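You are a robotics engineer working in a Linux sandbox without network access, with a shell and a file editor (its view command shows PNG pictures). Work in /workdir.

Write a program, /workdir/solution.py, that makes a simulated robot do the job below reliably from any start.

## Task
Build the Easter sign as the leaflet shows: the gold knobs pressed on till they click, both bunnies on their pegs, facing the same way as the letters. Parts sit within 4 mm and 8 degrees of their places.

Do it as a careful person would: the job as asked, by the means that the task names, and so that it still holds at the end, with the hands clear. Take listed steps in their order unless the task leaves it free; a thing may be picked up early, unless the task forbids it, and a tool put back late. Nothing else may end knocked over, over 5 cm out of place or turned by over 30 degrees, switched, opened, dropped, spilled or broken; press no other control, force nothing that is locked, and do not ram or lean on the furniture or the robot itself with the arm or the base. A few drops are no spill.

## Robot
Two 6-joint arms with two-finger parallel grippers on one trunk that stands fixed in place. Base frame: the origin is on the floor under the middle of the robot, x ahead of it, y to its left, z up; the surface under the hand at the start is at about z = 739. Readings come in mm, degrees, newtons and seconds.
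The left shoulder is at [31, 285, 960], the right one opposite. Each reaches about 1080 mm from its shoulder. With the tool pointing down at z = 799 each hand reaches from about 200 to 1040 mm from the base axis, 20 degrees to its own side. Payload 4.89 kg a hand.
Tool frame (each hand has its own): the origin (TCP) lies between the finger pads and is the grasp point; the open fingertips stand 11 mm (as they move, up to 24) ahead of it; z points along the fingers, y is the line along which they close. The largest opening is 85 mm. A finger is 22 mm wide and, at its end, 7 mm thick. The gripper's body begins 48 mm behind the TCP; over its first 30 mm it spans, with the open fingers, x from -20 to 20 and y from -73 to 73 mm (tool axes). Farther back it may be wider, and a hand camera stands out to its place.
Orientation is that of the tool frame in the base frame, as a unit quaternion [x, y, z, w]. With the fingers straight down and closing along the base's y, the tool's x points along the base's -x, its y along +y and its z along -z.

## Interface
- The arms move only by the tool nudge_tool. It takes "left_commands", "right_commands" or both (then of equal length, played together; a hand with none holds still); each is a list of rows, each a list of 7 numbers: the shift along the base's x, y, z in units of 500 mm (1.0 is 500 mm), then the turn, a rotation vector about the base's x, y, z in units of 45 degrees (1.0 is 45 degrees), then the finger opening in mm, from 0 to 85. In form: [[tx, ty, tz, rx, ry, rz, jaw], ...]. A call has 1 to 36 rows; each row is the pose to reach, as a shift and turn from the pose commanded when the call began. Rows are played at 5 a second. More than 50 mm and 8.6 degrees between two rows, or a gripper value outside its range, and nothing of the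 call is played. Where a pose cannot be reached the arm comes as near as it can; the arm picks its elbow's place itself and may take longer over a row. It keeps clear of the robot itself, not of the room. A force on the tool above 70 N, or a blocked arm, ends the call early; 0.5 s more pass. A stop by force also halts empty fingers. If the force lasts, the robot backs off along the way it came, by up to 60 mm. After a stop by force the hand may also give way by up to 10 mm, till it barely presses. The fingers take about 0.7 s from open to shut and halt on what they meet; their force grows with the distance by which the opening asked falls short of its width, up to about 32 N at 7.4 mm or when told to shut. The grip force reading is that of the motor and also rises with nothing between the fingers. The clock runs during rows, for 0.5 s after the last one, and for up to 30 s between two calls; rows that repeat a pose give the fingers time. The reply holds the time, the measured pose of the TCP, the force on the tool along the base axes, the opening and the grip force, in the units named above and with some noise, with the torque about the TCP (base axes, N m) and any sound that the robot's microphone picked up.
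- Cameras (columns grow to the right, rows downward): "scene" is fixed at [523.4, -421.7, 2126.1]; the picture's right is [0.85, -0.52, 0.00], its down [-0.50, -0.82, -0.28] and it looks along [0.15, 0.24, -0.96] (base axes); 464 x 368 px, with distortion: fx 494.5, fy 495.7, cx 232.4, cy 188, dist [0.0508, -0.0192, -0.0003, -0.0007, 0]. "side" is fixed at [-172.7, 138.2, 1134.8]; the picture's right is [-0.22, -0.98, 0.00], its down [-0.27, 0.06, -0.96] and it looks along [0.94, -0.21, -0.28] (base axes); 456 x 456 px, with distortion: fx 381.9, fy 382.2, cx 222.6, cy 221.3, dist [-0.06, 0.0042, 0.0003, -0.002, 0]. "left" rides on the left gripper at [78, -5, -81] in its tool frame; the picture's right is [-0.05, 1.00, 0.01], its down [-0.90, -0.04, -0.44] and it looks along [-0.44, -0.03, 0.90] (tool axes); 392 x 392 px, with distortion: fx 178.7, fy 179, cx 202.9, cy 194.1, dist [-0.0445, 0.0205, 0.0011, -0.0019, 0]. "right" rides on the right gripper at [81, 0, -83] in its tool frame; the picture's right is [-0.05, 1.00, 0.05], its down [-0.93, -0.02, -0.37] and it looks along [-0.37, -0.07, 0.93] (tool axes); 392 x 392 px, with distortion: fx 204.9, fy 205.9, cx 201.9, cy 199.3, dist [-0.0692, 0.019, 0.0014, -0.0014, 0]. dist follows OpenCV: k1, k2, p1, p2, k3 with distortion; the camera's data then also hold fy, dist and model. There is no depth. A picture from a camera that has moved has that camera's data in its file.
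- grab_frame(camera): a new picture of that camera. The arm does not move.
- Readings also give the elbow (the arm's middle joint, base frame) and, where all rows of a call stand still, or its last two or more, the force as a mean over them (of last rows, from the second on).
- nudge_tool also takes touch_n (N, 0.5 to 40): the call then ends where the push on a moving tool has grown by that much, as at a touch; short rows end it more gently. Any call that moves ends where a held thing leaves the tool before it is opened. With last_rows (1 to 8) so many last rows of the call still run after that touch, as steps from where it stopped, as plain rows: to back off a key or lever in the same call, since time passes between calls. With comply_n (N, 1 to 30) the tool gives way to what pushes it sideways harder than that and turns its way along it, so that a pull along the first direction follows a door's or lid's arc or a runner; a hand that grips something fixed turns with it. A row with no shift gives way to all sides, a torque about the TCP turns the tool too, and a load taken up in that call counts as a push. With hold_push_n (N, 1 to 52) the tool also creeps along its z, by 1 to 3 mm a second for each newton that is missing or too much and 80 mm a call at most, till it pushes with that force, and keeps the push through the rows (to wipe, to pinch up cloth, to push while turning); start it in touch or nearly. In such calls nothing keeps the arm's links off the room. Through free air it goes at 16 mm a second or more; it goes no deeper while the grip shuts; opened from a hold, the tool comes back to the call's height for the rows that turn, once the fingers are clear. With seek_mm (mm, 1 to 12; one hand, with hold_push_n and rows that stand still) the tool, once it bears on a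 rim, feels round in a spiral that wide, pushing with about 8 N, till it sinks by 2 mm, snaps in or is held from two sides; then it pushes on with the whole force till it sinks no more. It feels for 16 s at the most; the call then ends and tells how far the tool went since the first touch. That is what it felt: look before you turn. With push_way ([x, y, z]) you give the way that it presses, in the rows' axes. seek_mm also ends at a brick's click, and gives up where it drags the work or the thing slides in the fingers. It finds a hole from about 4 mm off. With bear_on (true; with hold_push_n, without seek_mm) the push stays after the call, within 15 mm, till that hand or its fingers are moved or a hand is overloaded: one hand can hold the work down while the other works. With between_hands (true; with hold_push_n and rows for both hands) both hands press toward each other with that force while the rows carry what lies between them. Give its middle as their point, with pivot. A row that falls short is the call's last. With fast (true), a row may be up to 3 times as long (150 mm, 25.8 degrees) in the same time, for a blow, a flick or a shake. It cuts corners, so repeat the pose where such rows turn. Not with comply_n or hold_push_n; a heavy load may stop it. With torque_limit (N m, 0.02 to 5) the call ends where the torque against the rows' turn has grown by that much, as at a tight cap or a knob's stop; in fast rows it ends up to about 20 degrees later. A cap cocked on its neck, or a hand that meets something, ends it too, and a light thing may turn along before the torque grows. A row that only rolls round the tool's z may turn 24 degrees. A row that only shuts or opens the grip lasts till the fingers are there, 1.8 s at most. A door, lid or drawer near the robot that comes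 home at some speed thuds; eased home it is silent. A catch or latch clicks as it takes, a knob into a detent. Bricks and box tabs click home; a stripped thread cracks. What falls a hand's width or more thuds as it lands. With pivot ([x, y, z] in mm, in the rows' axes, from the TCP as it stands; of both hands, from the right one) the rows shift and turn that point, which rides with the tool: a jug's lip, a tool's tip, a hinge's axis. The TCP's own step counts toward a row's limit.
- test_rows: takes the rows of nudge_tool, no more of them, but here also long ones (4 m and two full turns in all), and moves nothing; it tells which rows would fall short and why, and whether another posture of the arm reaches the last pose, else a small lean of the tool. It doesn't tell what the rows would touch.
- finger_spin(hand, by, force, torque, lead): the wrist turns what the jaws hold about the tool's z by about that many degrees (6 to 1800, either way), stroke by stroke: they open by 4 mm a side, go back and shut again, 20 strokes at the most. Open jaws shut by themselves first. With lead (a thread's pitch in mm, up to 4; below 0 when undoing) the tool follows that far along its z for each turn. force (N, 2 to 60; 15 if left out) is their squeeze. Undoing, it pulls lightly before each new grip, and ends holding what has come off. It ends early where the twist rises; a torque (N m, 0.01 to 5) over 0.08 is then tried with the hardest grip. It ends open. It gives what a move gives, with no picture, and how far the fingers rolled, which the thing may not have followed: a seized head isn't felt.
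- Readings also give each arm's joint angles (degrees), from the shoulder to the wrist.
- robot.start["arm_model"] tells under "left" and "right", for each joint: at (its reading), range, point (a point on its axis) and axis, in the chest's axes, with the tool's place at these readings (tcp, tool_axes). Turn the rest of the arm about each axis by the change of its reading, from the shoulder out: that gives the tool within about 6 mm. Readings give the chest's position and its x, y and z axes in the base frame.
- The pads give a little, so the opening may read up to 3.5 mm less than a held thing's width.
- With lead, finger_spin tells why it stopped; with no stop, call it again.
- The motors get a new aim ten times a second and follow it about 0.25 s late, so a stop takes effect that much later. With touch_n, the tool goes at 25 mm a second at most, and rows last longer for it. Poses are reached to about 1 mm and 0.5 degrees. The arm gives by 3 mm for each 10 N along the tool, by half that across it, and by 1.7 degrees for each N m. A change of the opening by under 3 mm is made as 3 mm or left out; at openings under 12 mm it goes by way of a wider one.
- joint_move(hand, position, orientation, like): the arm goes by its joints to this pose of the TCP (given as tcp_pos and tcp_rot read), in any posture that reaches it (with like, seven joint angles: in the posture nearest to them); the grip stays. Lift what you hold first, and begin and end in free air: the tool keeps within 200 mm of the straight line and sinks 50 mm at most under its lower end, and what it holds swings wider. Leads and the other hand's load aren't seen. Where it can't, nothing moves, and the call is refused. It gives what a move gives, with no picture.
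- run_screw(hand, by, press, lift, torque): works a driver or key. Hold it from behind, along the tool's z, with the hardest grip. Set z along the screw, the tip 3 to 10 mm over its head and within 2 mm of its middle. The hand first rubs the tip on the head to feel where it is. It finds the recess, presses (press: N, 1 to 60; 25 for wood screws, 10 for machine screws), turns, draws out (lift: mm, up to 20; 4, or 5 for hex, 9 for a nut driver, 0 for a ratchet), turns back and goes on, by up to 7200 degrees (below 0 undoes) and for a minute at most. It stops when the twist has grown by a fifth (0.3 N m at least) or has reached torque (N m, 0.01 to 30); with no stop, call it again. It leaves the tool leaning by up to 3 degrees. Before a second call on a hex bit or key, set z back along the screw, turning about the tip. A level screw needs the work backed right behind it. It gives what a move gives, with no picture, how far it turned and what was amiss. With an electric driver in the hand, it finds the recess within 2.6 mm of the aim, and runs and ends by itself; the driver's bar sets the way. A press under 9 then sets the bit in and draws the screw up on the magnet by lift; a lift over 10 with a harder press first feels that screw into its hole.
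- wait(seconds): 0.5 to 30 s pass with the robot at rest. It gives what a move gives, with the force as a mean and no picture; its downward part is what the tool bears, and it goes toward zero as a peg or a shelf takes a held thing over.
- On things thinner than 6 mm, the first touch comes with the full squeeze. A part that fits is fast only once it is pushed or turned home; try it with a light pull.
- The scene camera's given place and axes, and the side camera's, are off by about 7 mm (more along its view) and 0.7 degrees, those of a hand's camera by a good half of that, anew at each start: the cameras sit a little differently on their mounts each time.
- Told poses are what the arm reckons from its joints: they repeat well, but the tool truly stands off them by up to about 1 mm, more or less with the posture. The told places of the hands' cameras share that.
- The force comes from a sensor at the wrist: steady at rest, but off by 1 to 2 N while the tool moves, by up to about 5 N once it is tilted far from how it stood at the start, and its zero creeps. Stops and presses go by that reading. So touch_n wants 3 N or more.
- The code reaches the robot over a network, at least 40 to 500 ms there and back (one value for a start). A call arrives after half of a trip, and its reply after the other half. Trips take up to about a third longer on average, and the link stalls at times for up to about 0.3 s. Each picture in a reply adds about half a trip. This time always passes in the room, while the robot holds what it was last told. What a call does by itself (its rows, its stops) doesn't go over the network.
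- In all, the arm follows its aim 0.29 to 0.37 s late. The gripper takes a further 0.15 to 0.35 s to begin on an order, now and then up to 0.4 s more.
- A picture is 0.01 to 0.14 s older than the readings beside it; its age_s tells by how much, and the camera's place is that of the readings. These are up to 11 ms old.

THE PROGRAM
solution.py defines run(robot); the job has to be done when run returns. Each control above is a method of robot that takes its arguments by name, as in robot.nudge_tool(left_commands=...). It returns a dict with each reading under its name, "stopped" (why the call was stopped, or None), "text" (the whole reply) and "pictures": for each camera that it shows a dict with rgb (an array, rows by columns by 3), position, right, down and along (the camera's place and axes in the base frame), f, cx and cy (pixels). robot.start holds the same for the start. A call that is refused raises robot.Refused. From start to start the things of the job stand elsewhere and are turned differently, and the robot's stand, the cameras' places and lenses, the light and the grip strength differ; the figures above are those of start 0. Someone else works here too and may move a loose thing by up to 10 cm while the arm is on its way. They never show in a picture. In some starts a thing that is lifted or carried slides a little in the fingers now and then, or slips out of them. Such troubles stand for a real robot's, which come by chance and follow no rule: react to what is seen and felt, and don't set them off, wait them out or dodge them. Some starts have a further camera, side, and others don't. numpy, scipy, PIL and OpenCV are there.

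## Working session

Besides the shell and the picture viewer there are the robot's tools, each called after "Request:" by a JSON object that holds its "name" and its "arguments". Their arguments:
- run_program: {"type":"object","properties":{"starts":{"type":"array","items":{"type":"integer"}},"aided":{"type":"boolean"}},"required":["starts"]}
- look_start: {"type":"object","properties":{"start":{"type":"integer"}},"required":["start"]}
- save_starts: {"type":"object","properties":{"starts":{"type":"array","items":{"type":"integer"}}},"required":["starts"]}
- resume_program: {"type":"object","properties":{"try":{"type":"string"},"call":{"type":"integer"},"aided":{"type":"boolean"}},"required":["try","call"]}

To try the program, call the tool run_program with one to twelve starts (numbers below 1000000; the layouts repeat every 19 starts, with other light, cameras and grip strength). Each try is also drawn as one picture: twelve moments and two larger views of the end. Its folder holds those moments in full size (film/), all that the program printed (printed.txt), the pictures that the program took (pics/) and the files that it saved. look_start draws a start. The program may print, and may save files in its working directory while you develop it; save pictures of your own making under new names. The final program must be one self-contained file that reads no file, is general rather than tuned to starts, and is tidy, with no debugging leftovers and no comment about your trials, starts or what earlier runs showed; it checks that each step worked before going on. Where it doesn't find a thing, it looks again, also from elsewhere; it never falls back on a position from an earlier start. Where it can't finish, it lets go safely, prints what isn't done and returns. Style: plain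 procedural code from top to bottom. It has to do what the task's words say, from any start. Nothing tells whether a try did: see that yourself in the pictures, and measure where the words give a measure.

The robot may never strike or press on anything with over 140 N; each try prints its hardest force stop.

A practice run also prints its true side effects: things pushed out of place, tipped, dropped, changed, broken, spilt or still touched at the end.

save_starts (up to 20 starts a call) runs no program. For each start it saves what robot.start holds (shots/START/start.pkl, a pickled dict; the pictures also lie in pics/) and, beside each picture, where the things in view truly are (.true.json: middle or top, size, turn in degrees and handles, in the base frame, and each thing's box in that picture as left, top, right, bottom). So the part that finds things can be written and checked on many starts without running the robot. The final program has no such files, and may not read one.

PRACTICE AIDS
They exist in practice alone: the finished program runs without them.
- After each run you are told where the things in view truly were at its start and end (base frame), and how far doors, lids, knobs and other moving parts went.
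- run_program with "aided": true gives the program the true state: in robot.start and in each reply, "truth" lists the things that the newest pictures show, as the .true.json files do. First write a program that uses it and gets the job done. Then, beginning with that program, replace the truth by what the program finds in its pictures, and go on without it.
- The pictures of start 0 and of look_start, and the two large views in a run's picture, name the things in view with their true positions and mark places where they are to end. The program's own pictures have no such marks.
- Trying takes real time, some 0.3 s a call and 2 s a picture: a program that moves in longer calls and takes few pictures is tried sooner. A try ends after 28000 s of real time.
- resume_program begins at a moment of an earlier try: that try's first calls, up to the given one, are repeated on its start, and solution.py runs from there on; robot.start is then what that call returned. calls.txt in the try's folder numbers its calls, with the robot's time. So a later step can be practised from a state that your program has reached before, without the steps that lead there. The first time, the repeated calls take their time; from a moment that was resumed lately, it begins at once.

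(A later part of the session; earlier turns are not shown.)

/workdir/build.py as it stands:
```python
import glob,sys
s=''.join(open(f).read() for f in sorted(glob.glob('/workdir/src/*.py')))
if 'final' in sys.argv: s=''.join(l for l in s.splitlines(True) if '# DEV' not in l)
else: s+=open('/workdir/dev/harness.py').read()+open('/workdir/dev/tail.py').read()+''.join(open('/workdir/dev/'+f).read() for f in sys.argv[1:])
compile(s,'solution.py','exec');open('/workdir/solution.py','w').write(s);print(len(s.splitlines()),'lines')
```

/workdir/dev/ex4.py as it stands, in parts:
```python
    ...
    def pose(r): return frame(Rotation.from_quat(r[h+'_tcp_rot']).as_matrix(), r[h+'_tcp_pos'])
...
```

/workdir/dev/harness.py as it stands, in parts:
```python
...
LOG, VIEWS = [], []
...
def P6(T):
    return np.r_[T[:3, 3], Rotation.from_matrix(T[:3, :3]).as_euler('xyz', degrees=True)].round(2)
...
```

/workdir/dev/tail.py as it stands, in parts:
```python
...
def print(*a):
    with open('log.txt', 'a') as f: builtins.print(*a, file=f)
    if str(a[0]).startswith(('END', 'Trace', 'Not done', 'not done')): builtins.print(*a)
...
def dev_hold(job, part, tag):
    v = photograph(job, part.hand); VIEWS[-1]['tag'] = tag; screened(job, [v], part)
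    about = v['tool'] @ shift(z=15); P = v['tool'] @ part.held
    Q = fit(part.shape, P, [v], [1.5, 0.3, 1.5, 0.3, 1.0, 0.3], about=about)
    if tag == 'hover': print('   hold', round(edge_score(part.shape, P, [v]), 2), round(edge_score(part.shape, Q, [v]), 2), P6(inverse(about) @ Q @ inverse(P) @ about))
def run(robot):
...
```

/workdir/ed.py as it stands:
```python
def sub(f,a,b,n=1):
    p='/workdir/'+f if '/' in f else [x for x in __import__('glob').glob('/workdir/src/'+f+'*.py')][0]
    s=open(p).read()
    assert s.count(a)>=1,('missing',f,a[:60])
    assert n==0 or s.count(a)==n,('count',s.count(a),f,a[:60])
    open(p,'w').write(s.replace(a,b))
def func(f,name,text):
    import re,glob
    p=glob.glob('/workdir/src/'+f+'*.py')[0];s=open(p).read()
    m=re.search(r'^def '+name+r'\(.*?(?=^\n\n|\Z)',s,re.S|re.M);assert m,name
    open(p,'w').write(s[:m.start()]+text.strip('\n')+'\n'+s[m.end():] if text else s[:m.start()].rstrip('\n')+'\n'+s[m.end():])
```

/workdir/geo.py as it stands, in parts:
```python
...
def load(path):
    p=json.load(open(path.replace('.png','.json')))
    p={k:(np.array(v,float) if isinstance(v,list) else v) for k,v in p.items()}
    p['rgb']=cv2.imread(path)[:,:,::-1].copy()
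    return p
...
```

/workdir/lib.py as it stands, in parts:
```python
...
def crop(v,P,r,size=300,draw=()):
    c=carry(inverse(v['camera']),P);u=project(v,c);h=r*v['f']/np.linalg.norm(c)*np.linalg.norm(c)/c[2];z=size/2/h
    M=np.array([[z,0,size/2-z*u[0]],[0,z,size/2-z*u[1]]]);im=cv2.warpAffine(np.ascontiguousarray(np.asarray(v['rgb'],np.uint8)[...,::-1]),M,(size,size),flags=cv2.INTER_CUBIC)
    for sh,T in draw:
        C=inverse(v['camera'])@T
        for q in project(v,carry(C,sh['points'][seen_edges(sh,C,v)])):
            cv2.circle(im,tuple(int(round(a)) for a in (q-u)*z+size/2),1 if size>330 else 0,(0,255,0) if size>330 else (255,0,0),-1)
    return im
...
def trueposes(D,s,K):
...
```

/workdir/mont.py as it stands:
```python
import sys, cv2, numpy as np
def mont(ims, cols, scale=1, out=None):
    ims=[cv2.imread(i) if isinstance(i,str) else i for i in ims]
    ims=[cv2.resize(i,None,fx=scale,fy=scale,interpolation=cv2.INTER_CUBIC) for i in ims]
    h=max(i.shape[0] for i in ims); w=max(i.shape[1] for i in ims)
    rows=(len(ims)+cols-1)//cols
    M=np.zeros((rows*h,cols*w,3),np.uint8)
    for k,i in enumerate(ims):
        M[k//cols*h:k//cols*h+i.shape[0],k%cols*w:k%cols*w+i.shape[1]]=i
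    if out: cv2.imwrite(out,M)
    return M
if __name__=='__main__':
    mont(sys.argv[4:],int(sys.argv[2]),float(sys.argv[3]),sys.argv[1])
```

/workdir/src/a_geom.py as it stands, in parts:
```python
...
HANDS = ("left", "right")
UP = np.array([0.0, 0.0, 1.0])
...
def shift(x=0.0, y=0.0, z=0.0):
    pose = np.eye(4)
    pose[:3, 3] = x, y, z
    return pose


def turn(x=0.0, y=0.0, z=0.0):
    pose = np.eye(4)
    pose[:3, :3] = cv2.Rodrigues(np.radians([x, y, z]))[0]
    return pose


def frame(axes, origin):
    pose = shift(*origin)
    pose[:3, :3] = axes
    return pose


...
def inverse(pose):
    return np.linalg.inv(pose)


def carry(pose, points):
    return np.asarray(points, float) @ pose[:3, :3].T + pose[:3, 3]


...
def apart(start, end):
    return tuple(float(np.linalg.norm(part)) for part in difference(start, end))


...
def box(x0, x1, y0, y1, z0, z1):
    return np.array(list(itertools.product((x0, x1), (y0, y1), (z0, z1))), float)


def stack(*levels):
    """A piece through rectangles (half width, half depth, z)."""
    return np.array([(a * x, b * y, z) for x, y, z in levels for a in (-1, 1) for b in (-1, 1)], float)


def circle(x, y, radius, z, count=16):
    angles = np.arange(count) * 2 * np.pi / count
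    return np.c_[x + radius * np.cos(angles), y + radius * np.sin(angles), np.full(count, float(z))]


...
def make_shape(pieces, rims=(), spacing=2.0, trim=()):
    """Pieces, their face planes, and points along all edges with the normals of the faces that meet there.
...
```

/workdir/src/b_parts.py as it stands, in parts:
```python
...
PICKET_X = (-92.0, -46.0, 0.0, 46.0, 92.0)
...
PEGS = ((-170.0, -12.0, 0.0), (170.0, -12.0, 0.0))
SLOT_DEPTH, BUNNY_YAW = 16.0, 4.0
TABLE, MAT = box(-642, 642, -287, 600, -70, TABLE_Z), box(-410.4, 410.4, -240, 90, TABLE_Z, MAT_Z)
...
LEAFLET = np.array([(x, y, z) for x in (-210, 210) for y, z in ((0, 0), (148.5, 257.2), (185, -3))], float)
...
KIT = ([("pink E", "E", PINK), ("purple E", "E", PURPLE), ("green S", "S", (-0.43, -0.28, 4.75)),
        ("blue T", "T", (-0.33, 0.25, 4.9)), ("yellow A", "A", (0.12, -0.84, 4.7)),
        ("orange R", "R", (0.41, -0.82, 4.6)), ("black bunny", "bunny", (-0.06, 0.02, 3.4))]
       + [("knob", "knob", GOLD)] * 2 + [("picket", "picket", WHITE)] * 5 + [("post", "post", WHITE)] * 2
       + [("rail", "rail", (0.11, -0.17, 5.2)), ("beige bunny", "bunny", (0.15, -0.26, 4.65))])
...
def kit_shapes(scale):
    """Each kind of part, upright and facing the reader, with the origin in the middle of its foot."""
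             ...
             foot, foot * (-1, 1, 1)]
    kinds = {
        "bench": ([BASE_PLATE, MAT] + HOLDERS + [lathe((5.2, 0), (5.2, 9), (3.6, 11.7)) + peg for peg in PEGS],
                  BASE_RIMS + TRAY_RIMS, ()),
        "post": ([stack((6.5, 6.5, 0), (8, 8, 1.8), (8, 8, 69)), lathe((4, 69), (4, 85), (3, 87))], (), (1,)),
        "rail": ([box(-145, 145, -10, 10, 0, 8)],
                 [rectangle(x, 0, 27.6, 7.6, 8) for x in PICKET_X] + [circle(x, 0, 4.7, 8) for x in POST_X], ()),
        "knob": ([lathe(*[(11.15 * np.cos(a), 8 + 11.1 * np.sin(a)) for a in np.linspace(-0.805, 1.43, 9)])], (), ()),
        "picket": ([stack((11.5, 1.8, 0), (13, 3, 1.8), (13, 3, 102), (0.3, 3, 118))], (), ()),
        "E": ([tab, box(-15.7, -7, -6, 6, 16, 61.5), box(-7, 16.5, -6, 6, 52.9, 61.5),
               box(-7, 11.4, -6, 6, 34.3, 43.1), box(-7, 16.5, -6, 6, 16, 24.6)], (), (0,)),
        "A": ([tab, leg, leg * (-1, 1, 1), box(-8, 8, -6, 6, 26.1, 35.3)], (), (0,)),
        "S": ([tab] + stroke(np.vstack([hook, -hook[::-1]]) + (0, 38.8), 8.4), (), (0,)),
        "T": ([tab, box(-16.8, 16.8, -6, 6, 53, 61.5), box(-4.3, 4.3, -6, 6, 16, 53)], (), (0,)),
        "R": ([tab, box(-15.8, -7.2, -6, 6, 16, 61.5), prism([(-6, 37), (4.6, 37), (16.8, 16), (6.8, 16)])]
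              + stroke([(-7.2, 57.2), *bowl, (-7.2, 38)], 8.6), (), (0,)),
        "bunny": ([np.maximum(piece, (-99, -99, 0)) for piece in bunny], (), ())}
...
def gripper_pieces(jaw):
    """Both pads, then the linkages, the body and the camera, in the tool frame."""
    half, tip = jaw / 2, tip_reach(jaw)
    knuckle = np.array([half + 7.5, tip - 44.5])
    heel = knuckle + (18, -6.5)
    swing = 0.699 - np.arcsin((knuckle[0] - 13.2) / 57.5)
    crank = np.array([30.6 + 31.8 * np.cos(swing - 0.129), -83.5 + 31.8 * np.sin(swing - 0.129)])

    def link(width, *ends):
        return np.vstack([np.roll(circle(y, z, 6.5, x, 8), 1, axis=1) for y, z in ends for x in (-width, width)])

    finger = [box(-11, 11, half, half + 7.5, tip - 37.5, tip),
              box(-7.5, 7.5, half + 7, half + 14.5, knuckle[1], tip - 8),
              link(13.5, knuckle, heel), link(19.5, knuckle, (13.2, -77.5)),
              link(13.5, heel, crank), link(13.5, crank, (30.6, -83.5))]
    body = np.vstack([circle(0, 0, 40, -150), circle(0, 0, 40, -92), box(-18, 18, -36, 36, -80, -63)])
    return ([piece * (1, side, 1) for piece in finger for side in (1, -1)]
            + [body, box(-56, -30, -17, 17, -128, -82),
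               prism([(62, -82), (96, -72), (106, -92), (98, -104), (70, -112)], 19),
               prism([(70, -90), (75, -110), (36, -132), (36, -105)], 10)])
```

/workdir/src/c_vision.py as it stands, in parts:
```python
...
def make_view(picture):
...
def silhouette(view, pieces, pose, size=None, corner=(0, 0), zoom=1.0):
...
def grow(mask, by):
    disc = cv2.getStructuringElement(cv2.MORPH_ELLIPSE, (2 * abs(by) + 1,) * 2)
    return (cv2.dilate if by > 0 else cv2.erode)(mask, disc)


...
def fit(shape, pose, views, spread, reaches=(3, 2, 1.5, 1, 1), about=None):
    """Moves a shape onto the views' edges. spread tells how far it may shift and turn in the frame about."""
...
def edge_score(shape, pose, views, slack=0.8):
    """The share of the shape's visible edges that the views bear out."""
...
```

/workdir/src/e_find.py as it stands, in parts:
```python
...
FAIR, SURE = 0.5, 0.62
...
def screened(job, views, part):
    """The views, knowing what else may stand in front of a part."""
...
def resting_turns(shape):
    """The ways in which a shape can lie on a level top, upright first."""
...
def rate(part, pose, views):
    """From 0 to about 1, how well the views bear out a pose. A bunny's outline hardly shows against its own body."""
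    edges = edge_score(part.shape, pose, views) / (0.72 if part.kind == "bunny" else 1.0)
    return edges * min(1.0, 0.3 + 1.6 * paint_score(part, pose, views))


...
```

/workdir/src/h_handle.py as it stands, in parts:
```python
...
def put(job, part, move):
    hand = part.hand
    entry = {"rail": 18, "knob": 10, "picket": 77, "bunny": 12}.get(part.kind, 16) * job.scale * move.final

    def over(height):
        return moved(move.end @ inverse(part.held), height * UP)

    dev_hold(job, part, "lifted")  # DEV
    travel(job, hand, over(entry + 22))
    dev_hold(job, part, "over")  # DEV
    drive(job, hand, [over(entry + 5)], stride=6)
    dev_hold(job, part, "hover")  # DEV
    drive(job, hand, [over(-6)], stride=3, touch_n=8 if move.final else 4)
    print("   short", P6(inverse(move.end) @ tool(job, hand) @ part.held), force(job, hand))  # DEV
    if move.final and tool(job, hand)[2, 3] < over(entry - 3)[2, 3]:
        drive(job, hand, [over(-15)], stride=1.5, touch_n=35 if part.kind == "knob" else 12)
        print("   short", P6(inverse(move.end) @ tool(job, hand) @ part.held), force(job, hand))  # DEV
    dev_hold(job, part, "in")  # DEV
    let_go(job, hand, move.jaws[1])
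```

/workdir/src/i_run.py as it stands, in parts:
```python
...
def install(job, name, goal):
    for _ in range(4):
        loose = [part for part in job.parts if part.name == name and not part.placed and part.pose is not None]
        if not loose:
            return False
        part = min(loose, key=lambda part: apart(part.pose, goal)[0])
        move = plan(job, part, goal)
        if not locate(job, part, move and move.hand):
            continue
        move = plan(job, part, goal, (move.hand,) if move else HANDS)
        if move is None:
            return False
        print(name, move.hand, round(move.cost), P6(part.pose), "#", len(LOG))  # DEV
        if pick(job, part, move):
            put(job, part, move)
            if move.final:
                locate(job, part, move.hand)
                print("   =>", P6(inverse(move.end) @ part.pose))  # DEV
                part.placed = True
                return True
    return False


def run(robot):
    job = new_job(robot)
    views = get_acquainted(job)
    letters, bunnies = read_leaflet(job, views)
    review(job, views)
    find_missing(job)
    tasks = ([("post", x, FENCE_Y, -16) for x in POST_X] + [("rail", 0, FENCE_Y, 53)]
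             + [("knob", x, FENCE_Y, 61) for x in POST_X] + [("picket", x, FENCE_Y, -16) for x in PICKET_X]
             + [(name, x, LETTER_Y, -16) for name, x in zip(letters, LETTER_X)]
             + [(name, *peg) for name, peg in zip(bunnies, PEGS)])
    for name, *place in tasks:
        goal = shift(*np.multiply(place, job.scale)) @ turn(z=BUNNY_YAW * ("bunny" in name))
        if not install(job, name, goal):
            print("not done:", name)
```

Request:
{"name": "run_program", "arguments": {"starts": [4], "aided": true}}

```text
start 4: the program ran to its end; ended at 1108 s after 576 calls; force stops 0; side effects: none; picture: runs/010_start4/film.png
truly, at the start (base frame, mm): fence post middle [640.0, 356.0, 799.0], turned 94.0 degrees; fence post middle [572.0, 381.0, 799.0], turned -167.0 degrees; fence rail middle [492.0, 14.0, 772.0], turned -84.0 degrees; fence picket middle [652.0, 274.0, 814.0], turned -86.0 degrees; fence picket middle [609.0, 271.0, 814.0], turned -86.0 degrees; fence picket middle [566.0, 269.0, 814.0], turned -86.0 degrees; fence picket middle [522.0, 266.0, 814.0], turned -86.0 degrees; fence picket middle [479.0, 263.0, 814.0], turned -86.0 degrees; pink letter middle [751.0, -230.0, 779.0], turned 130.0 degrees; yellow letter middle [569.0, -373.0, 787.0], turned -81.0 degrees; green letter middle [495.0, -246.0, 787.0], turned -43.0 degrees; blue letter middle [684.0, -242.0, 787.0], turned 94.0 degrees; purple letter middle [717.0, -367.0, 787.0], turned -119.0 degrees; orange letter middle [776.0, -260.0, 765.0], turned 39.0 degrees; black bunny middle [391.0, 239.0, 786.0], turned -179.0 degrees; beige bunny middle [390.0, 14.0, 786.0], turned -81.0 degrees
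truly, at the end (base frame, mm): fence post middle [641.0, 140.0, 811.0], turned 93.0 degrees; fence post middle [658.0, -115.0, 811.0], turned -176.0 degrees; fence rail middle [649.0, 13.0, 839.0], turned -86.0 degrees; fence picket middle [646.0, 57.0, 826.0], turned -86.0 degrees; fence picket middle [643.0, 102.0, 826.0], turned -86.0 degrees; fence picket middle [649.0, 12.0, 826.0], turned -86.0 degrees; fence picket middle [652.0, -31.0, 826.0], turned -86.0 degrees; fence picket middle [655.0, -77.0, 826.0], turned -86.0 degrees; pink letter middle [583.0, 110.0, 798.0], turned -86.0 degrees; yellow letter middle [586.0, 70.0, 798.0], turned 94.0 degrees; green letter middle [588.0, 29.0, 798.0], turned -86.0 degrees; blue letter middle [591.0, -12.0, 798.0], turned 94.0 degrees; purple letter middle [593.0, -52.0, 798.0], turned -86.0 degrees; orange letter middle [596.0, -92.0, 798.0], turned -86.0 degrees; black bunny middle [587.0, 173.0, 811.0], turned 2.0 degrees; beige bunny middle [609.0, -155.0, 811.0], turned 2.0 degrees
END calls 577 pics 216 robot time 1108.4 real 885
```

```bash
cd /workdir; cut -c1-150 runs/010_start4/log.txt | tr -s ' ' | grep -v 'stopped: touch$' | head -150
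```

```text
 #19 stopped in row 8 (left hand): touch
 #51 stopped in row 9 (right hand): touch
post left 3 [-343.25 48.43 -23.98 0.18 0.06 0.07] # 75
 still 1 0.73 [0.3 0.2]
 still 1 0.82 [0.4 0.3]
 gap 0.3 [ 0.27 0.27 -0.02] [-0.04 0.11 0.66 0.11 0.24 -0.29]
 hold 0.38 0.69 [ 0.31 0.21 1.03 0.13 0.32 -0.01]
 #87 stopped in row 9 (left hand): touch
 short [-0.05 0.27 4.11 0.18 -0.09 0.31] [ 0.49 -0.14 1.5 ]
 #88 stopped in row 6 (left hand): touch
 short [ 0.05 0.26 4.11 0.18 -0.09 0.31] [-0.1 0. 1. ]
 => [-0.33 0.26 2.73 -0. -0.13 0.04]
post left 18 [-373.32 -17.24 -24.85 -0.13 0.38 8.63] # 101
 still 1 0.77 [0.5 0.1]
 still 1 0.79 [1.1 0.4]
 gap 0.3 [ 0.53 -0.08 0.08] [-0.47 -0.63 0.64 0.03 0. -0.01]
 hold 0.6 0.68 [ 0.04 0.19 -0.11 0.21 0.49 -0.04]
 #113 stopped in row 10 (left hand): touch
 short [ 0.12 -0.19 1.97 0.18 0.01 0.12] [0.41 0.17 0.4 ]
 #114 stopped in row 6 (left hand): touch
 short [ 0.03 -0.12 1.97 0.06 0.02 0.12] [ 0.2 -0.01 0.5 ]
 => [-0.08 0.33 2.75 0.04 -0.04 0.4 ]
rail left 15 [ -12.14 -121.84 -13.25 2.53 0.04 2.15] # 129
 still 1 0.53 [0.3 0.1]
 still 1 0.55 [0.7 0.3]
 gap 0.4 [ 0.21 -0.39 0.16] [ 0.24 -0.05 0.11 -0.05 0.01 0.06]
 hold 0.7 0.74 [ 0.14 0.17 0.17 -0.05 -0.04 0.01]
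 #143 stopped in row 11 (left hand): touch
 short [0.42 0.94 2.01 0.23 0.03 0. ] [-0.21 -0.09 0.6 ]
 #144 stopped in row 7 (left hand): touch
 short [0.32 1. 2.01 0.55 0.02 0. ] [0.31 0.18 1.1 ]
 => [0.47 0.19 1.91 1.69 0.19 0.12]
knob left 19 [-120.89 -200.29 -22.91 0. 0. 0. ] # 159
 still 1 0.8 [1.3 0.1]
 still 1 0.73 [1.3 0. ]
 gap 0.3 [ 0.09 -0.45 0.08] [-0.93 1.09 0.15 -0.05 0.15 0.1 ]
 hold 0.27 0.72 [ 1.83 0.06 -1. 0. 0.1 -0. ]
 #171 stopped in row 6 (left hand): touch
 short [ 1.05 -0. 5.46 0.2 -0.07 -0.16] [ 0.28 -0.42 1.9 ]
 #172 heard: snap
 short [ 1.75 0.31 -0.05 -0.15 -0.63 -0.16] [-1.34 -2.23 32.65]
 => [ 0.57 0.09 3.45 -0.44 -0.48 -0.15]
knob right 19 [ 177.1 -172.97 -23.74 0. 0. 0. ] # 186
 still 1 0.84 [0.3 0. ]
 still 1 0.75 [0.8 0. ]
 gap 0.3 [-0.03 0.36 0.46] [-0.39 0.03 0.16 0.1 0.07 -0.04]
 hold 0.48 0.69 [ 1.72 0.08 -1.63 -0.01 0.03 0. ]
 #198 stopped in row 7 (right hand): touch
 short [-0.02 0.43 4.21 -0.18 -0.17 -0.25] [0.22 0.39 2.5 ]
 #199 heard: snap
 short [ 1.75 0.76 0.11 0.39 -0.31 -0.13] [ 1.11 -1.84 33.67]
 => [ 0.5 0.42 3.22 0.16 -0.08 -0.24]
picket left 6 [-261.01 14.54 -21.21 2.58 0. 0.07] # 213
 still 1 0.72 [0.3 0.2]
 still 1 0.78 [0.7 0.8]
 gap -0.3 [ 0.44 -0.04 0.1 ] [ 0.19 -0.77 0.3 -0.15 -0.19 -0.16]
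 hold 0.68 0.75 [ 1.17 0.1 0.03 -0.09 0.71 0.02]
 #227 stopped in row 28 (left hand): touch
 short [-0.06 0.34 5.14 0.02 0.11 0.1 ] [ 0.49 -0.23 0.4 ]
 #228 stopped in row 6 (left hand): touch
 short [ 0.19 0.38 5.14 -0.06 0.03 0.1 ] [ 0.11 0.09 -0.2 ]
 => [-0.05 0.09 4.99 0.02 0. 0.1 ]
picket left 6 [-260.63 57.89 -21.63 2.65 -0.29 0.28] # 241
 still 1 0.74 [0.4 0.2]
 still 1 0.79 [0.8 1. ]
 gap -0.3 [ 0.46 -0.53 0.08] [ 0.05 0.13 -0.22 -0.07 0.07 0.07]
 hold 0.71 0.74 [ 1.24 0.09 0.1 -0.06 0.78 0.02]
 #253 stopped in row 29 (left hand): touch
 short [0.15 0.38 4.69 0.18 0.12 0.25] [ 0.46 -0.63 0.4 ]
 #254 stopped in row 6 (left hand): touch
 short [0.16 0.48 4.69 0.18 0.12 0.25] [ 0.09 -0.11 -0.3 ]
 => [0.06 0.28 4.54 0.25 0.09 0.26]
picket left 5 [-261.09 -28.78 -20.84 2.76 0.13 -0.04] # 267
 still 1 0.73 [0.2 0.3]
 still 1 0.77 [0.7 1. ]
 gap -0.3 [ 0.5 -0.28 0.18] [-0.25 -0.28 0.29 -0.03 -0.09 0.11]
 hold 0.7 0.77 [ 0.48 0.07 -0.27 -0.26 0.07 0.02]
 #279 stopped in row 28 (left hand): touch
 short [ 0.23 0.43 6.05 0.16 -0.07 -0.06] [0.41 0.07 0.3 ]
 #280 stopped in row 6 (left hand): touch
 short [ 0.18 0.38 6.05 0.08 0.01 -0.06] [ 0.39 -0.23 1.3 ]
 => [ 0.24 0.03 6. 0.06 -0.04 -0.06]
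picket left 7 [-260.73 -72.34 -20.77 2.65 -0.2 0.08] # 293
 still 1 0.76 [0.2 0.2]
 still 1 0.8 [0.7 0.8]
 gap -0.3 [ 0.55 -0.31 -0.29] [ 0.03 -0.19 0.61 0.21 -0.1 0.23]
 hold 0.66 0.76 [ 1.42 0.09 0.22 -0.17 0.81 0.02]
 #305 stopped in row 27 (left hand): touch
 short [0.12 0.66 8.85 0.18 0.13 0.08] [ 0.57 -0.54 0.4 ]
 #306 stopped in row 6 (left hand): touch
 short [0.13 0.86 8.85 0.18 0.13 0.08] [ 0.48 -0.33 0.6 ]
 => [0.18 0.62 8.82 0.21 0.16 0.1 ]
picket left 12 [-260.93 -116. -20.96 2.65 -0.08 0.16] # 319
 still 1 0.78 [0.2 0.2]
 still 1 0.79 [0.7 0.8]
 gap -0.3 [ 0.61 -0.4 -0.42] [-0.25 -0.15 0.05 -0.06 0.08 -0.18]
 hold 0.65 0.72 [ 0.69 0.06 -0.24 -0.27 -0.16 0.01]
 #331 stopped in row 29 (left hand): touch
 short [ 0.21 0.32 5.32 0.1 -0.12 -0.17] [ 0.46 -0.63 0.1 ]
 #332 stopped in row 6 (left hand): touch
 short [ 0.22 0.42 5.32 0.1 -0.12 -0.17] [ 0.29 -0.12 0.3 ]
 => [ 0.35 0.56 5.36 0.15 -0.11 -0.16]
pink E right 19 [ 248.17 119.9 -32.49 0.03 0.24 -143.03] # 346
 still 1 0.82 [0.4 0.1]
 still 1 0.8 [0.6 0.2]
 gap 0.0 [0.37 0.08 0.41] [-0.19 0.06 -0.06 0.01 0.05 -0.13]
 hold 0.66 0.7 [-0.94 0.03 1.63 0.07 0.8 0. ]
 #358 stopped in row 10 (right hand): touch
 short [-0.16 0.43 2.14 -0.1 0.09 -0.24] [0.45 0.77 0.9 ]
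 #359 stopped in row 6 (right hand): touch
 short [-0.25 0.54 2.04 -0.1 0.09 -0.24] [0.43 0.47 1.4 ]
 => [ 0.52 0.47 2.26 0.22 -0.4 -0.16]
yellow A right 17 [ 378.99 -70.37 -25.45 0.16 -0.21 -174.68] # 372
 still 1 0.84 [0.3 0.1]
 still 1 0.89 [0.6 0.6]
 gap 0.0 [0.37 0.58 0.25] [-0.16 -0.02 -0.47 -0.28 -0.01 0.06]
 hold 0.67 0.86 [-0.46 0.16 -0.45 -0.02 -0.08 0.04]
 #385 stopped in row 10 (right hand): touch
 short [-0.04 -0.61 1.22 0.03 0.29 -0.21] [0.71 0.15 0.8 ]
 #386 stopped in row 6 (right hand): touch
 short [ 0.26 -0.63 1.12 0.03 0.29 -0.21] [0.63 0.46 1.7 ]
 => [ 1.06 -0.68 2.94 -0.37 -0.61 0.25]
green S right 12 [ 247.44 -135.64 -24.84 -0. -0.3 42.79] # 399
 still 1 0.75 [0.4 0.8]
 still 1 0.79 [0.4 1.1]
 gap 0.0 [0.47 0.64 0.26] [-0. -0.49 -0.05 -0.05 -0.16 0.01]
 hold 0.67 0.74 [-0.7 0.27 0.38 -0.02 0.97 0.06]
 #411 stopped in row 9 (right hand): touch
 short [-0.03 0.31 1.98 0.07 -0.1 -0.17] [0.15 0.69 0.6 ]
 #412 stopped in row 6 (right hand): touch
 short [-0.23 0.22 1.98 -0.01 -0.02 -0.17] [0.05 0.8 0.9 ]
 => [-1.01 0.26 2.39 0.29 0.93 -0.49]
blue T right 10 [ 255.98 53.29 -24.78 -0.05 -0.04 -179.95] # 425
 still 1 0.76 [0.7 0.5]
 still 1 0.78 [0.9 0.6]
 gap 0.0 [0.29 0.66 0.23] [ 0.33 -0.12 -0.21 0.06 -0.06 -0.04]
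 hold 0.62 0.77 [ 0.69 -0.05 -0.18 0.04 0.05 0.02]
 #437 stopped in row 9 (right hand): touch
 short [ 0.2 -0.58 2.04 -0.07 -0.14 0.05] [0.23 0.39 0.5 ]
 #438 stopped in row 6 (right hand): touch
 short [ 0.2 -0.68 2.04 -0.07 -0.14 0.05] [0.43 0.47 0.8 ]
 => [-0.32 -0.18 2.87 -0.27 -0.27 0.13]
purple E right 18 [382.88 77.79 -25.28 -0.12 0.12 -32.81] # 451
 still 1 0.77 [0.5 0.5]
 still 1 0.78 [0.5 0.5]
 gap 0.0 [-0. 0.58 0.36] [ 0.03 0.25 0.4 -0.22 0.09 -0.1 ]
 hold 0.69 0.76 [-1.26 -0.08 1.36 0.15 0.99 -0. ]
 #463 stopped in row 9 (right hand): touch
 short [-0.27 0.11 1.34 0.04 -0.12 -0.14] [0.06 1. 1. ]
 #464 stopped in row 6 (right hand): touch
```

View /workdir/runs/010_start4/film.png

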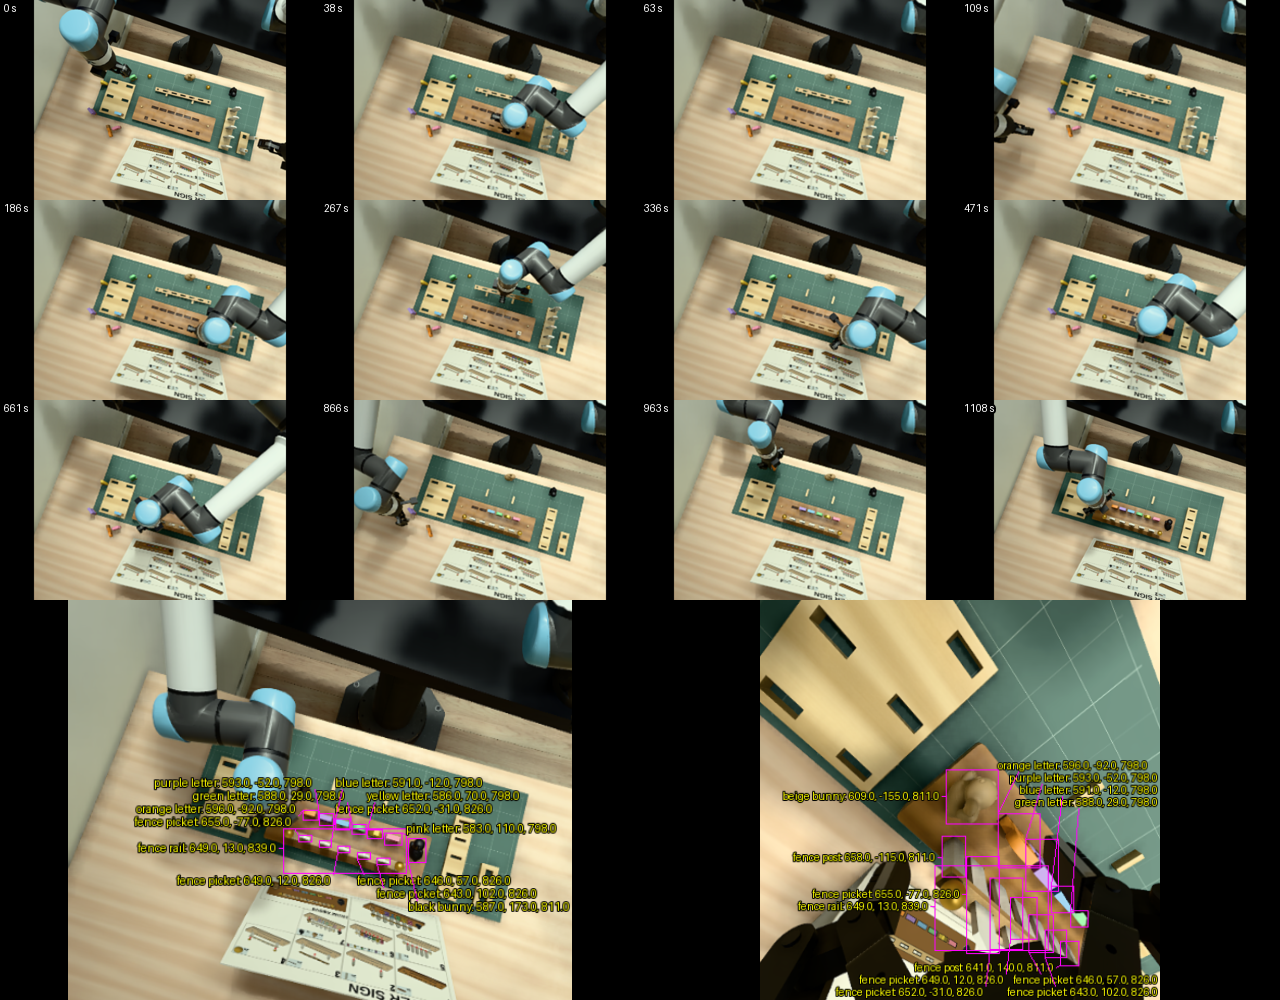

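```bash
cd /workdir; export OMP_NUM_THREADS=1 OPENBLAS_NUM_THREADS=1; cut -c1-150 runs/010_start4/log.txt | tr -s ' ' | grep -v 'touch$' | tail -32; cat >> lib.py <<'E'
def loadrun(d):
    D=pickle.load(open(f'runs/{d}/views.pkl','rb'));K=kit_shapes(D['scale'])
    job=SimpleNamespace(scale=D['scale'],stand=D['mount'],mount=dict(D['mount']),eye=D['eye'],told_eye=D['told_eye'],cast=D['cast'],fixtures=D['fixtures'],K=K,D=D,
        screens=[(K['bench'],np.eye(4)),(make_shape([LEAFLET],spacing=8),D['leaflet'])],parts=[])
    return job
def getview(job,i):
    v=job.D['views'][i];w=make_view(v);w['cast']=job.cast[v['hand']]
    w['hidden']=grow(silhouette(w,gripper_pieces(v['jaw'])[:13],inverse(job.eye[v['hand']])),3);return w
def atcall(job,c): return [i for i,v in enumerate(job.D['views']) if v['call']<=c][-1]
def setparts(job,i):
    job.parts=[SimpleNamespace(name=n,kind=k,colour=c[2],shape=job.K[k],pose=P,hand=h,held=H,placed=False,hint=None,views=[]) for (n,k,P,h,H),c in zip(job.D['views'][i]['parts'],KIT)];return job.parts
E
rm -f v/a.png; python3 -c "
from lib import *
job=loadrun('010_start4');ims=[]
for c in (213,293):
    i=atcall(job,c);P=setparts(job,i+1);V=[getview(job,k) for k in (i-1,i)]
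    t=job.D['views'][i+2]['tool'][:3,3];p=min([p for p in P if p.kind=='picket'],key=lambda p:np.linalg.norm(p.pose[:2,3]-t[:2]))
    screened(job,V,p);Q=min([T for n,T,_ in trueposes(job.D,V[0]['truth'],job.K) if n=='picket'],key=lambda T:apart(T,p.pose)[0]);print(P6(p.pose),P6(Q))
    for v in V: ims.append(crop(v,carry(p.pose,(0,0,75)),50,340,[(p.shape,p.pose)]))
print([t for t in V[0]['truth'] if 'picket' in t['name']][0])
mont(ims,4,1,'v/a.png')"
```

```text
 => [-0.29 0.03 1.99 -0.11 0.05 -0.18]
orange R right 148 [297.3 119.29 -15.62 170.05 -88.71 135.05] # 477
 still 1 0.86 [0.4 0.2]
 still 1 0.8 [0.6 0.2]
 gap 0.0 [0.32 0.76 0.61] [-0.49 0.16 -0.17 -0.1 -0.14 -0.11]
 hold 0.73 0.76 [-0.51 -0.07 0.3 -0. -0.1 0.07]
 short [-0.17 0.18 1.4 -0.04 0.04 0.13] [-0.79 1.66 2.9 ]
orange R right 14 [ 261.1 -193.39 -24.85 -0.07 -0.42 90.09] # 499
 still 1 0.79 [0.7 0.2]
 still 1 0.84 [1. 0.5]
 gap 0.0 [0.16 0.65 0.3 ] [ 0.76 0.41 -0.68 -0.15 -0.02 -0.02]
 hold 0.56 0.66 [ 0.94 0.1 -0.25 0. 0.21 0.01]
 short [ 1.11 -0.26 1.11 -0.1 -0.13 -0.08] [0.69 1.36 0.4 ]
 short [ 1.12 -0.16 1.01 -0.1 -0.13 -0.08] [0.57 1.07 1.1 ]
 => [-0.54 -0.25 2.74 0.42 -0.09 0.09]
black bunny left 24 [-243.25 -212.47 -24.21 -0.42 -0.57 -177.39] # 526
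 still 1 0.59 [0.7 0.2]
 still 1 0.52 [0.6 0.6]
 gap -0.5 [ 0.27 -0.82 0.13] [-0.21 0.24 -0.03 0.02 0.05 -0.51]
 hold 0.29 0.34 [-0.62 0.29 -0.3 -0.04 -1.3 0.14]
 short [ 0.48 0.26 0.27 -0.17 -0.24 0.03] [ 0.48 -0.33 -0.1 ]
 short [ 0.5 0.36 0.27 -0.17 -0.24 0.03] [ 0.34 -0.93 1.1 ]
 => [ 0.17 -0.17 0.18 -0.74 -0.09 -1.26]
beige bunny right 11 [ -14.68 -223.56 -23.55 0.28 -0.1 -79.72] # 555
 still 1 0.71 [0.8 0.3]
 still 1 0.66 [1. 0.7]
 gap -0.5 [0.44 0.82 0.35] [ 0.46 -1.28 -0.07 0.11 0.13 -0.2 ]
 hold 0.34 0.43 [-0.59 0.54 0.56 0.34 -0.69 0.14]
 short [-0.47 0.01 0.76 0.11 -0.07 -0.23] [0.66 0.86 0.1 ]
 short [-0.47 0.01 0.76 0.11 -0.07 -0.23] [0.52 0.36 1.1 ]
 => [-0.57 -0.82 1.29 -0.55 0.29 -3.67]
END calls 577 pics 216 robot time 1108.4 real 885
[-261.01   14.54  -21.21    2.58    0.      0.07] [-260.87   12.4   -23.62    0.03    0.07    0.25]
[-260.73  -72.34  -20.77    2.65   -0.2     0.08] [-261.57  -74.74  -23.67    0.03    0.07    0.25]
{'name': 'fence picket', 'centre': [646.0, 57.0, 826.0], 'size': [25.0, 6.0, 114.0], 'yaw': -86.0, 'tilt': 0, 'foot_top_z': [769.0, 883.0]}
```

View /workdir/v/a.png

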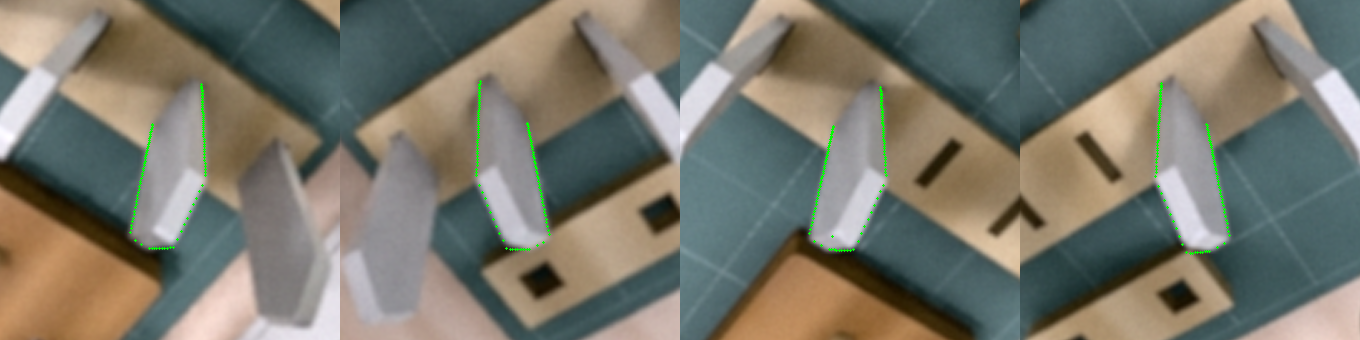

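```bash
cd /workdir; export OMP_NUM_THREADS=1 OPENBLAS_NUM_THREADS=1; cat > t12.py <<'E'
from lib import *
from scipy.optimize import minimize
job=loadrun('010_start4');s=job.scale
# placed pickets, many views
idx=[i for i,v in enumerate(job.D['views']) if v['call']>336 and abs(v['tool'][0,3])<200 and v['tool'][1,3]>-150][:40]
V=[getview(job,i) for i in idx]
PK=[shift(x*s,36*s,-14*s) for x in PICKET_X]
sc=job.screens+[(job.K['rail'],shift(0,36*s,55*s))]
def score(p,dz=0):
    sh=make_shape([stack((11.5,1.8,0),(p[0],p[1],1.8),(p[0],p[1],p[2]),(abs(p[4]),p[1],p[3]))*s]);t=0
    for k in (0,2,4):
        for v in V: v['screens']=sc+[(sh,P) for j,P in enumerate(PK) if j!=k]
        t+=edge_score(sh,PK[k],V,1.0)
    return t/3
p=np.array([13,3,102,118,.3]);print(score(p))
for r in range(2):
  for k,vals in ((2,np.arange(98,108.1,1.5)),(3,np.arange(116,121.1,1)),(4,(.1,1,2,3)),(0,(12.5,13,13.5)),(1,(2.7,3,3.3))):
    R=[]
    for x in vals: q=p.copy();q[k]=x;R.append(score(q))
    p[k]=vals[np.argmax(R)];print(k,np.round(R,3).tolist(),p)
rm=[crop(v,PK[2][:3,3]+(0,0,90),60,340,[(job.K['picket'],P) for P in PK]) for v in V[2::8][:4] if not v.update(screens=sc)]
mont(rm,4,1,'v/a.png')
E
rm -f v/a.png; python3 t12.py
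```

```text
0.5259690492348404
2 [0.485, 0.495, 0.508, 0.536, 0.579, 0.623, 0.61] [ 13.    3.  105.5 118.    0.3]
3 [0.575, 0.593, 0.623, 0.636, 0.614, 0.582] [ 13.    3.  105.5 119.    0.3]
4 [0.635, 0.625, 0.594, 0.555] [ 13.    3.  105.5 119.    0.1]
0 [0.61, 0.635, 0.605] [ 13.    3.  105.5 119.    0.1]
1 [0.607, 0.635, 0.631] [ 13.    3.  105.5 119.    0.1]
2 [0.492, 0.503, 0.525, 0.554, 0.603, 0.635, 0.607] [ 13.    3.  105.5 119.    0.1]
3 [0.569, 0.589, 0.617, 0.635, 0.621, 0.589] [ 13.    3.  105.5 119.    0.1]
4 [0.635, 0.625, 0.594, 0.555] [ 13.    3.  105.5 119.    0.1]
0 [0.61, 0.635, 0.605] [ 13.    3.  105.5 119.    0.1]
1 [0.607, 0.635, 0.631] [ 13.    3.  105.5 119.    0.1]
```

View /workdir/v/a.png

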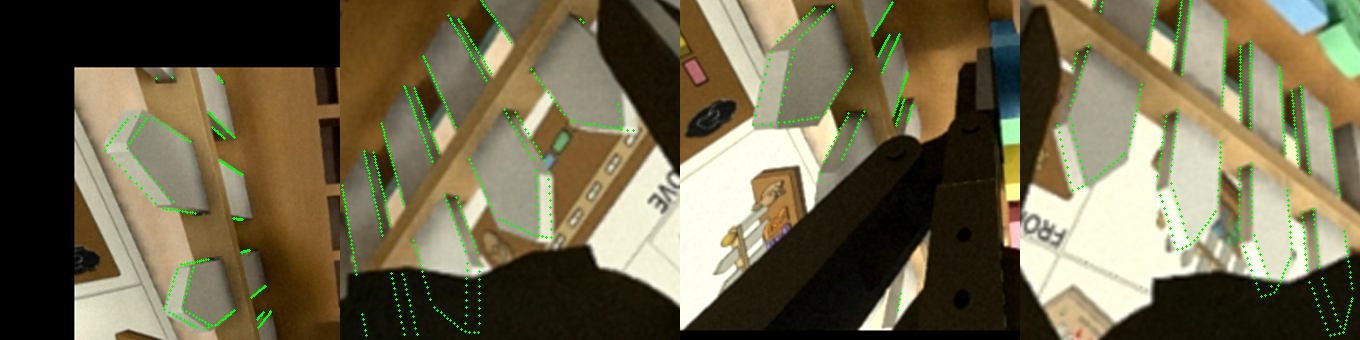

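```bash
cd /workdir; export OMP_NUM_THREADS=1 OPENBLAS_NUM_THREADS=1; python3 - <<'E'
from ed import *
sub('b_','(13, 3, 102), (0.3, 3, 118)','(13, 3, 105), (0.1, 3, 118)')
sub('b_','SLOT_DEPTH, BUNNY_YAW = 16.0','SLOT_DEPTH, BUNNY_YAW = 14.0')
E
rm -f v/a.png; python3 -c "
from lib import *
job=loadrun('010_start4');ims=[]
for h in HANDS:
  for lo,hi in ((80,90),(5,6.5) if h=='left' else (11,12)):
    I=[i for i,v in enumerate(job.D['views']) if v['hand']==h and lo<v['jaw']<hi]
    m=np.quantile([job.D['views'][i]['rgb'] for i in I],.8,axis=0).astype(np.uint8)[...,::-1].copy();v=getview(job,I[0])
    m[v['hidden']>grow(v['hidden'],-1)]=(0,255,0);ims.append(m)
  print(P6(job.eye[h]),P6(job.told_eye[h]))
mont(ims,4,.8,'v/a.png')"
```

```text
[ 78.49  -0.76 -81.35 -21.91   1.9   87.95] [ 79.93   2.31 -78.88 -22.1    1.91  88.21]
[ 75.61  -4.34 -86.61 -21.47   3.36  94.79] [ 76.08  -7.01 -80.86 -21.71   3.41  94.89]
```

View /workdir/v/a.png

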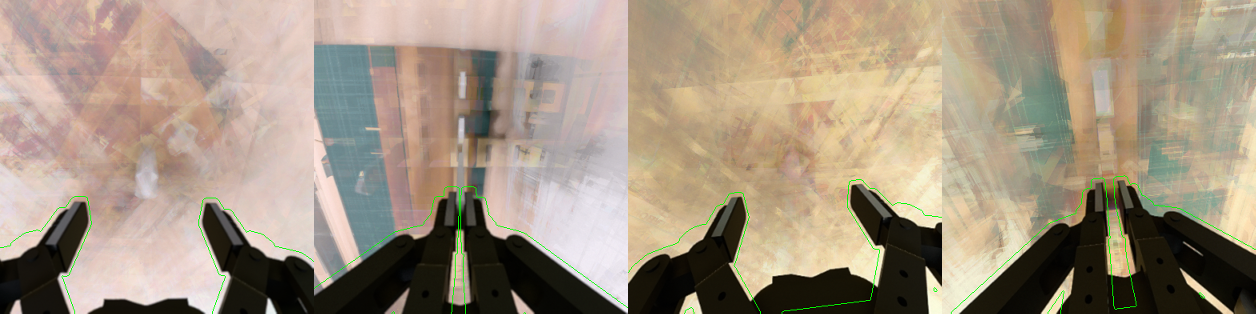

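```bash
cd /workdir; export OMP_NUM_THREADS=1 OPENBLAS_NUM_THREADS=1; python3 - <<'E'
from ed import *
sub('b_','''    body = np.vstack([circle(0, 0, 40, -150), circle(0, 0, 40, -92), box(-18, 18, -36, 36, -80, -63)])''',
'''    body = np.vstack([circle(0, 0, 40, -150), circle(0, 0, 40, -92), stack((30, 36, -66), (21, 21, -48))])''')
func('e_','refit','''
def levelled(shape, pose):
    """The pose nearest to this one in which the shape rests on a level top."""
    top = max((pose[:3, :3] @ rest[2, :3] for rest in resting_turns(shape)), key=lambda axis: axis[2])
    middle = shift(*carry(pose, shape["middle"]))
    return middle @ frame(Rotation.align_vectors([UP], [top])[0].as_matrix(), (0, 0, 0)) @ inverse(middle) @ pose


def refit(part, pose, views):
    """Fits a part near a pose, also from poses that look much the same. Gives a score and the pose."""
    def fitted(guess, tilt=2):
        spread = [3, 3, 3] + ([0, 0, 0] if part.kind == "knob" else [tilt, tilt, 4])
        guess = fit(part.shape, guess, views, spread, (4, 3, 2, 1.5, 1, 1))
        return rate(part, guess, views), guess

    best = fitted(pose)
    turns = [turn(z=180)] if part.kind in ("E", "S", "R") else []
    if part.kind == "bunny" or (best[0] < SURE and part.kind != "knob"):
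        turns += [turn(*axis * angle) for axis in np.eye(3) for angle in (-15, 15)]
    middle = shift(*part.shape["middle"])
    for rotation in turns:
        other = fitted(best[1] @ middle @ rotation @ inverse(middle))
        if other[0] > best[0] + 0.02:
            best = other
    level = fitted(levelled(part.shape, best[1]), 0)
    return level if level[0] > best[0] - 0.025 else best
''')
sub('h_','''    dev_hold(job, part, "over")  # DEV\n''','')
sub('h_','''    dev_hold(job, part, "in")  # DEV\n''','')
sub('h_','"picket": 77, "bunny": 12}.get(part.kind, 16)','"picket": 77, "bunny": 12}.get(part.kind, 14)')
sub('i_','-16)','-14)',0);sub('i_','FENCE_Y, 53','FENCE_Y, 55');sub('i_','FENCE_Y, 61','FENCE_Y, 63')
sub('i_','''print("   =>", P6(inverse(move.end) @ part.pose))''','''print("   =>", part.pose is not None and P6(inverse(move.end) @ part.pose))''')
sub('dev/tail.py',"if tag == 'hover': print('   hold',","print('   hold', tag, len(LOG) - 1,")
E
python3 build.py
```

```text
1420 lines
```

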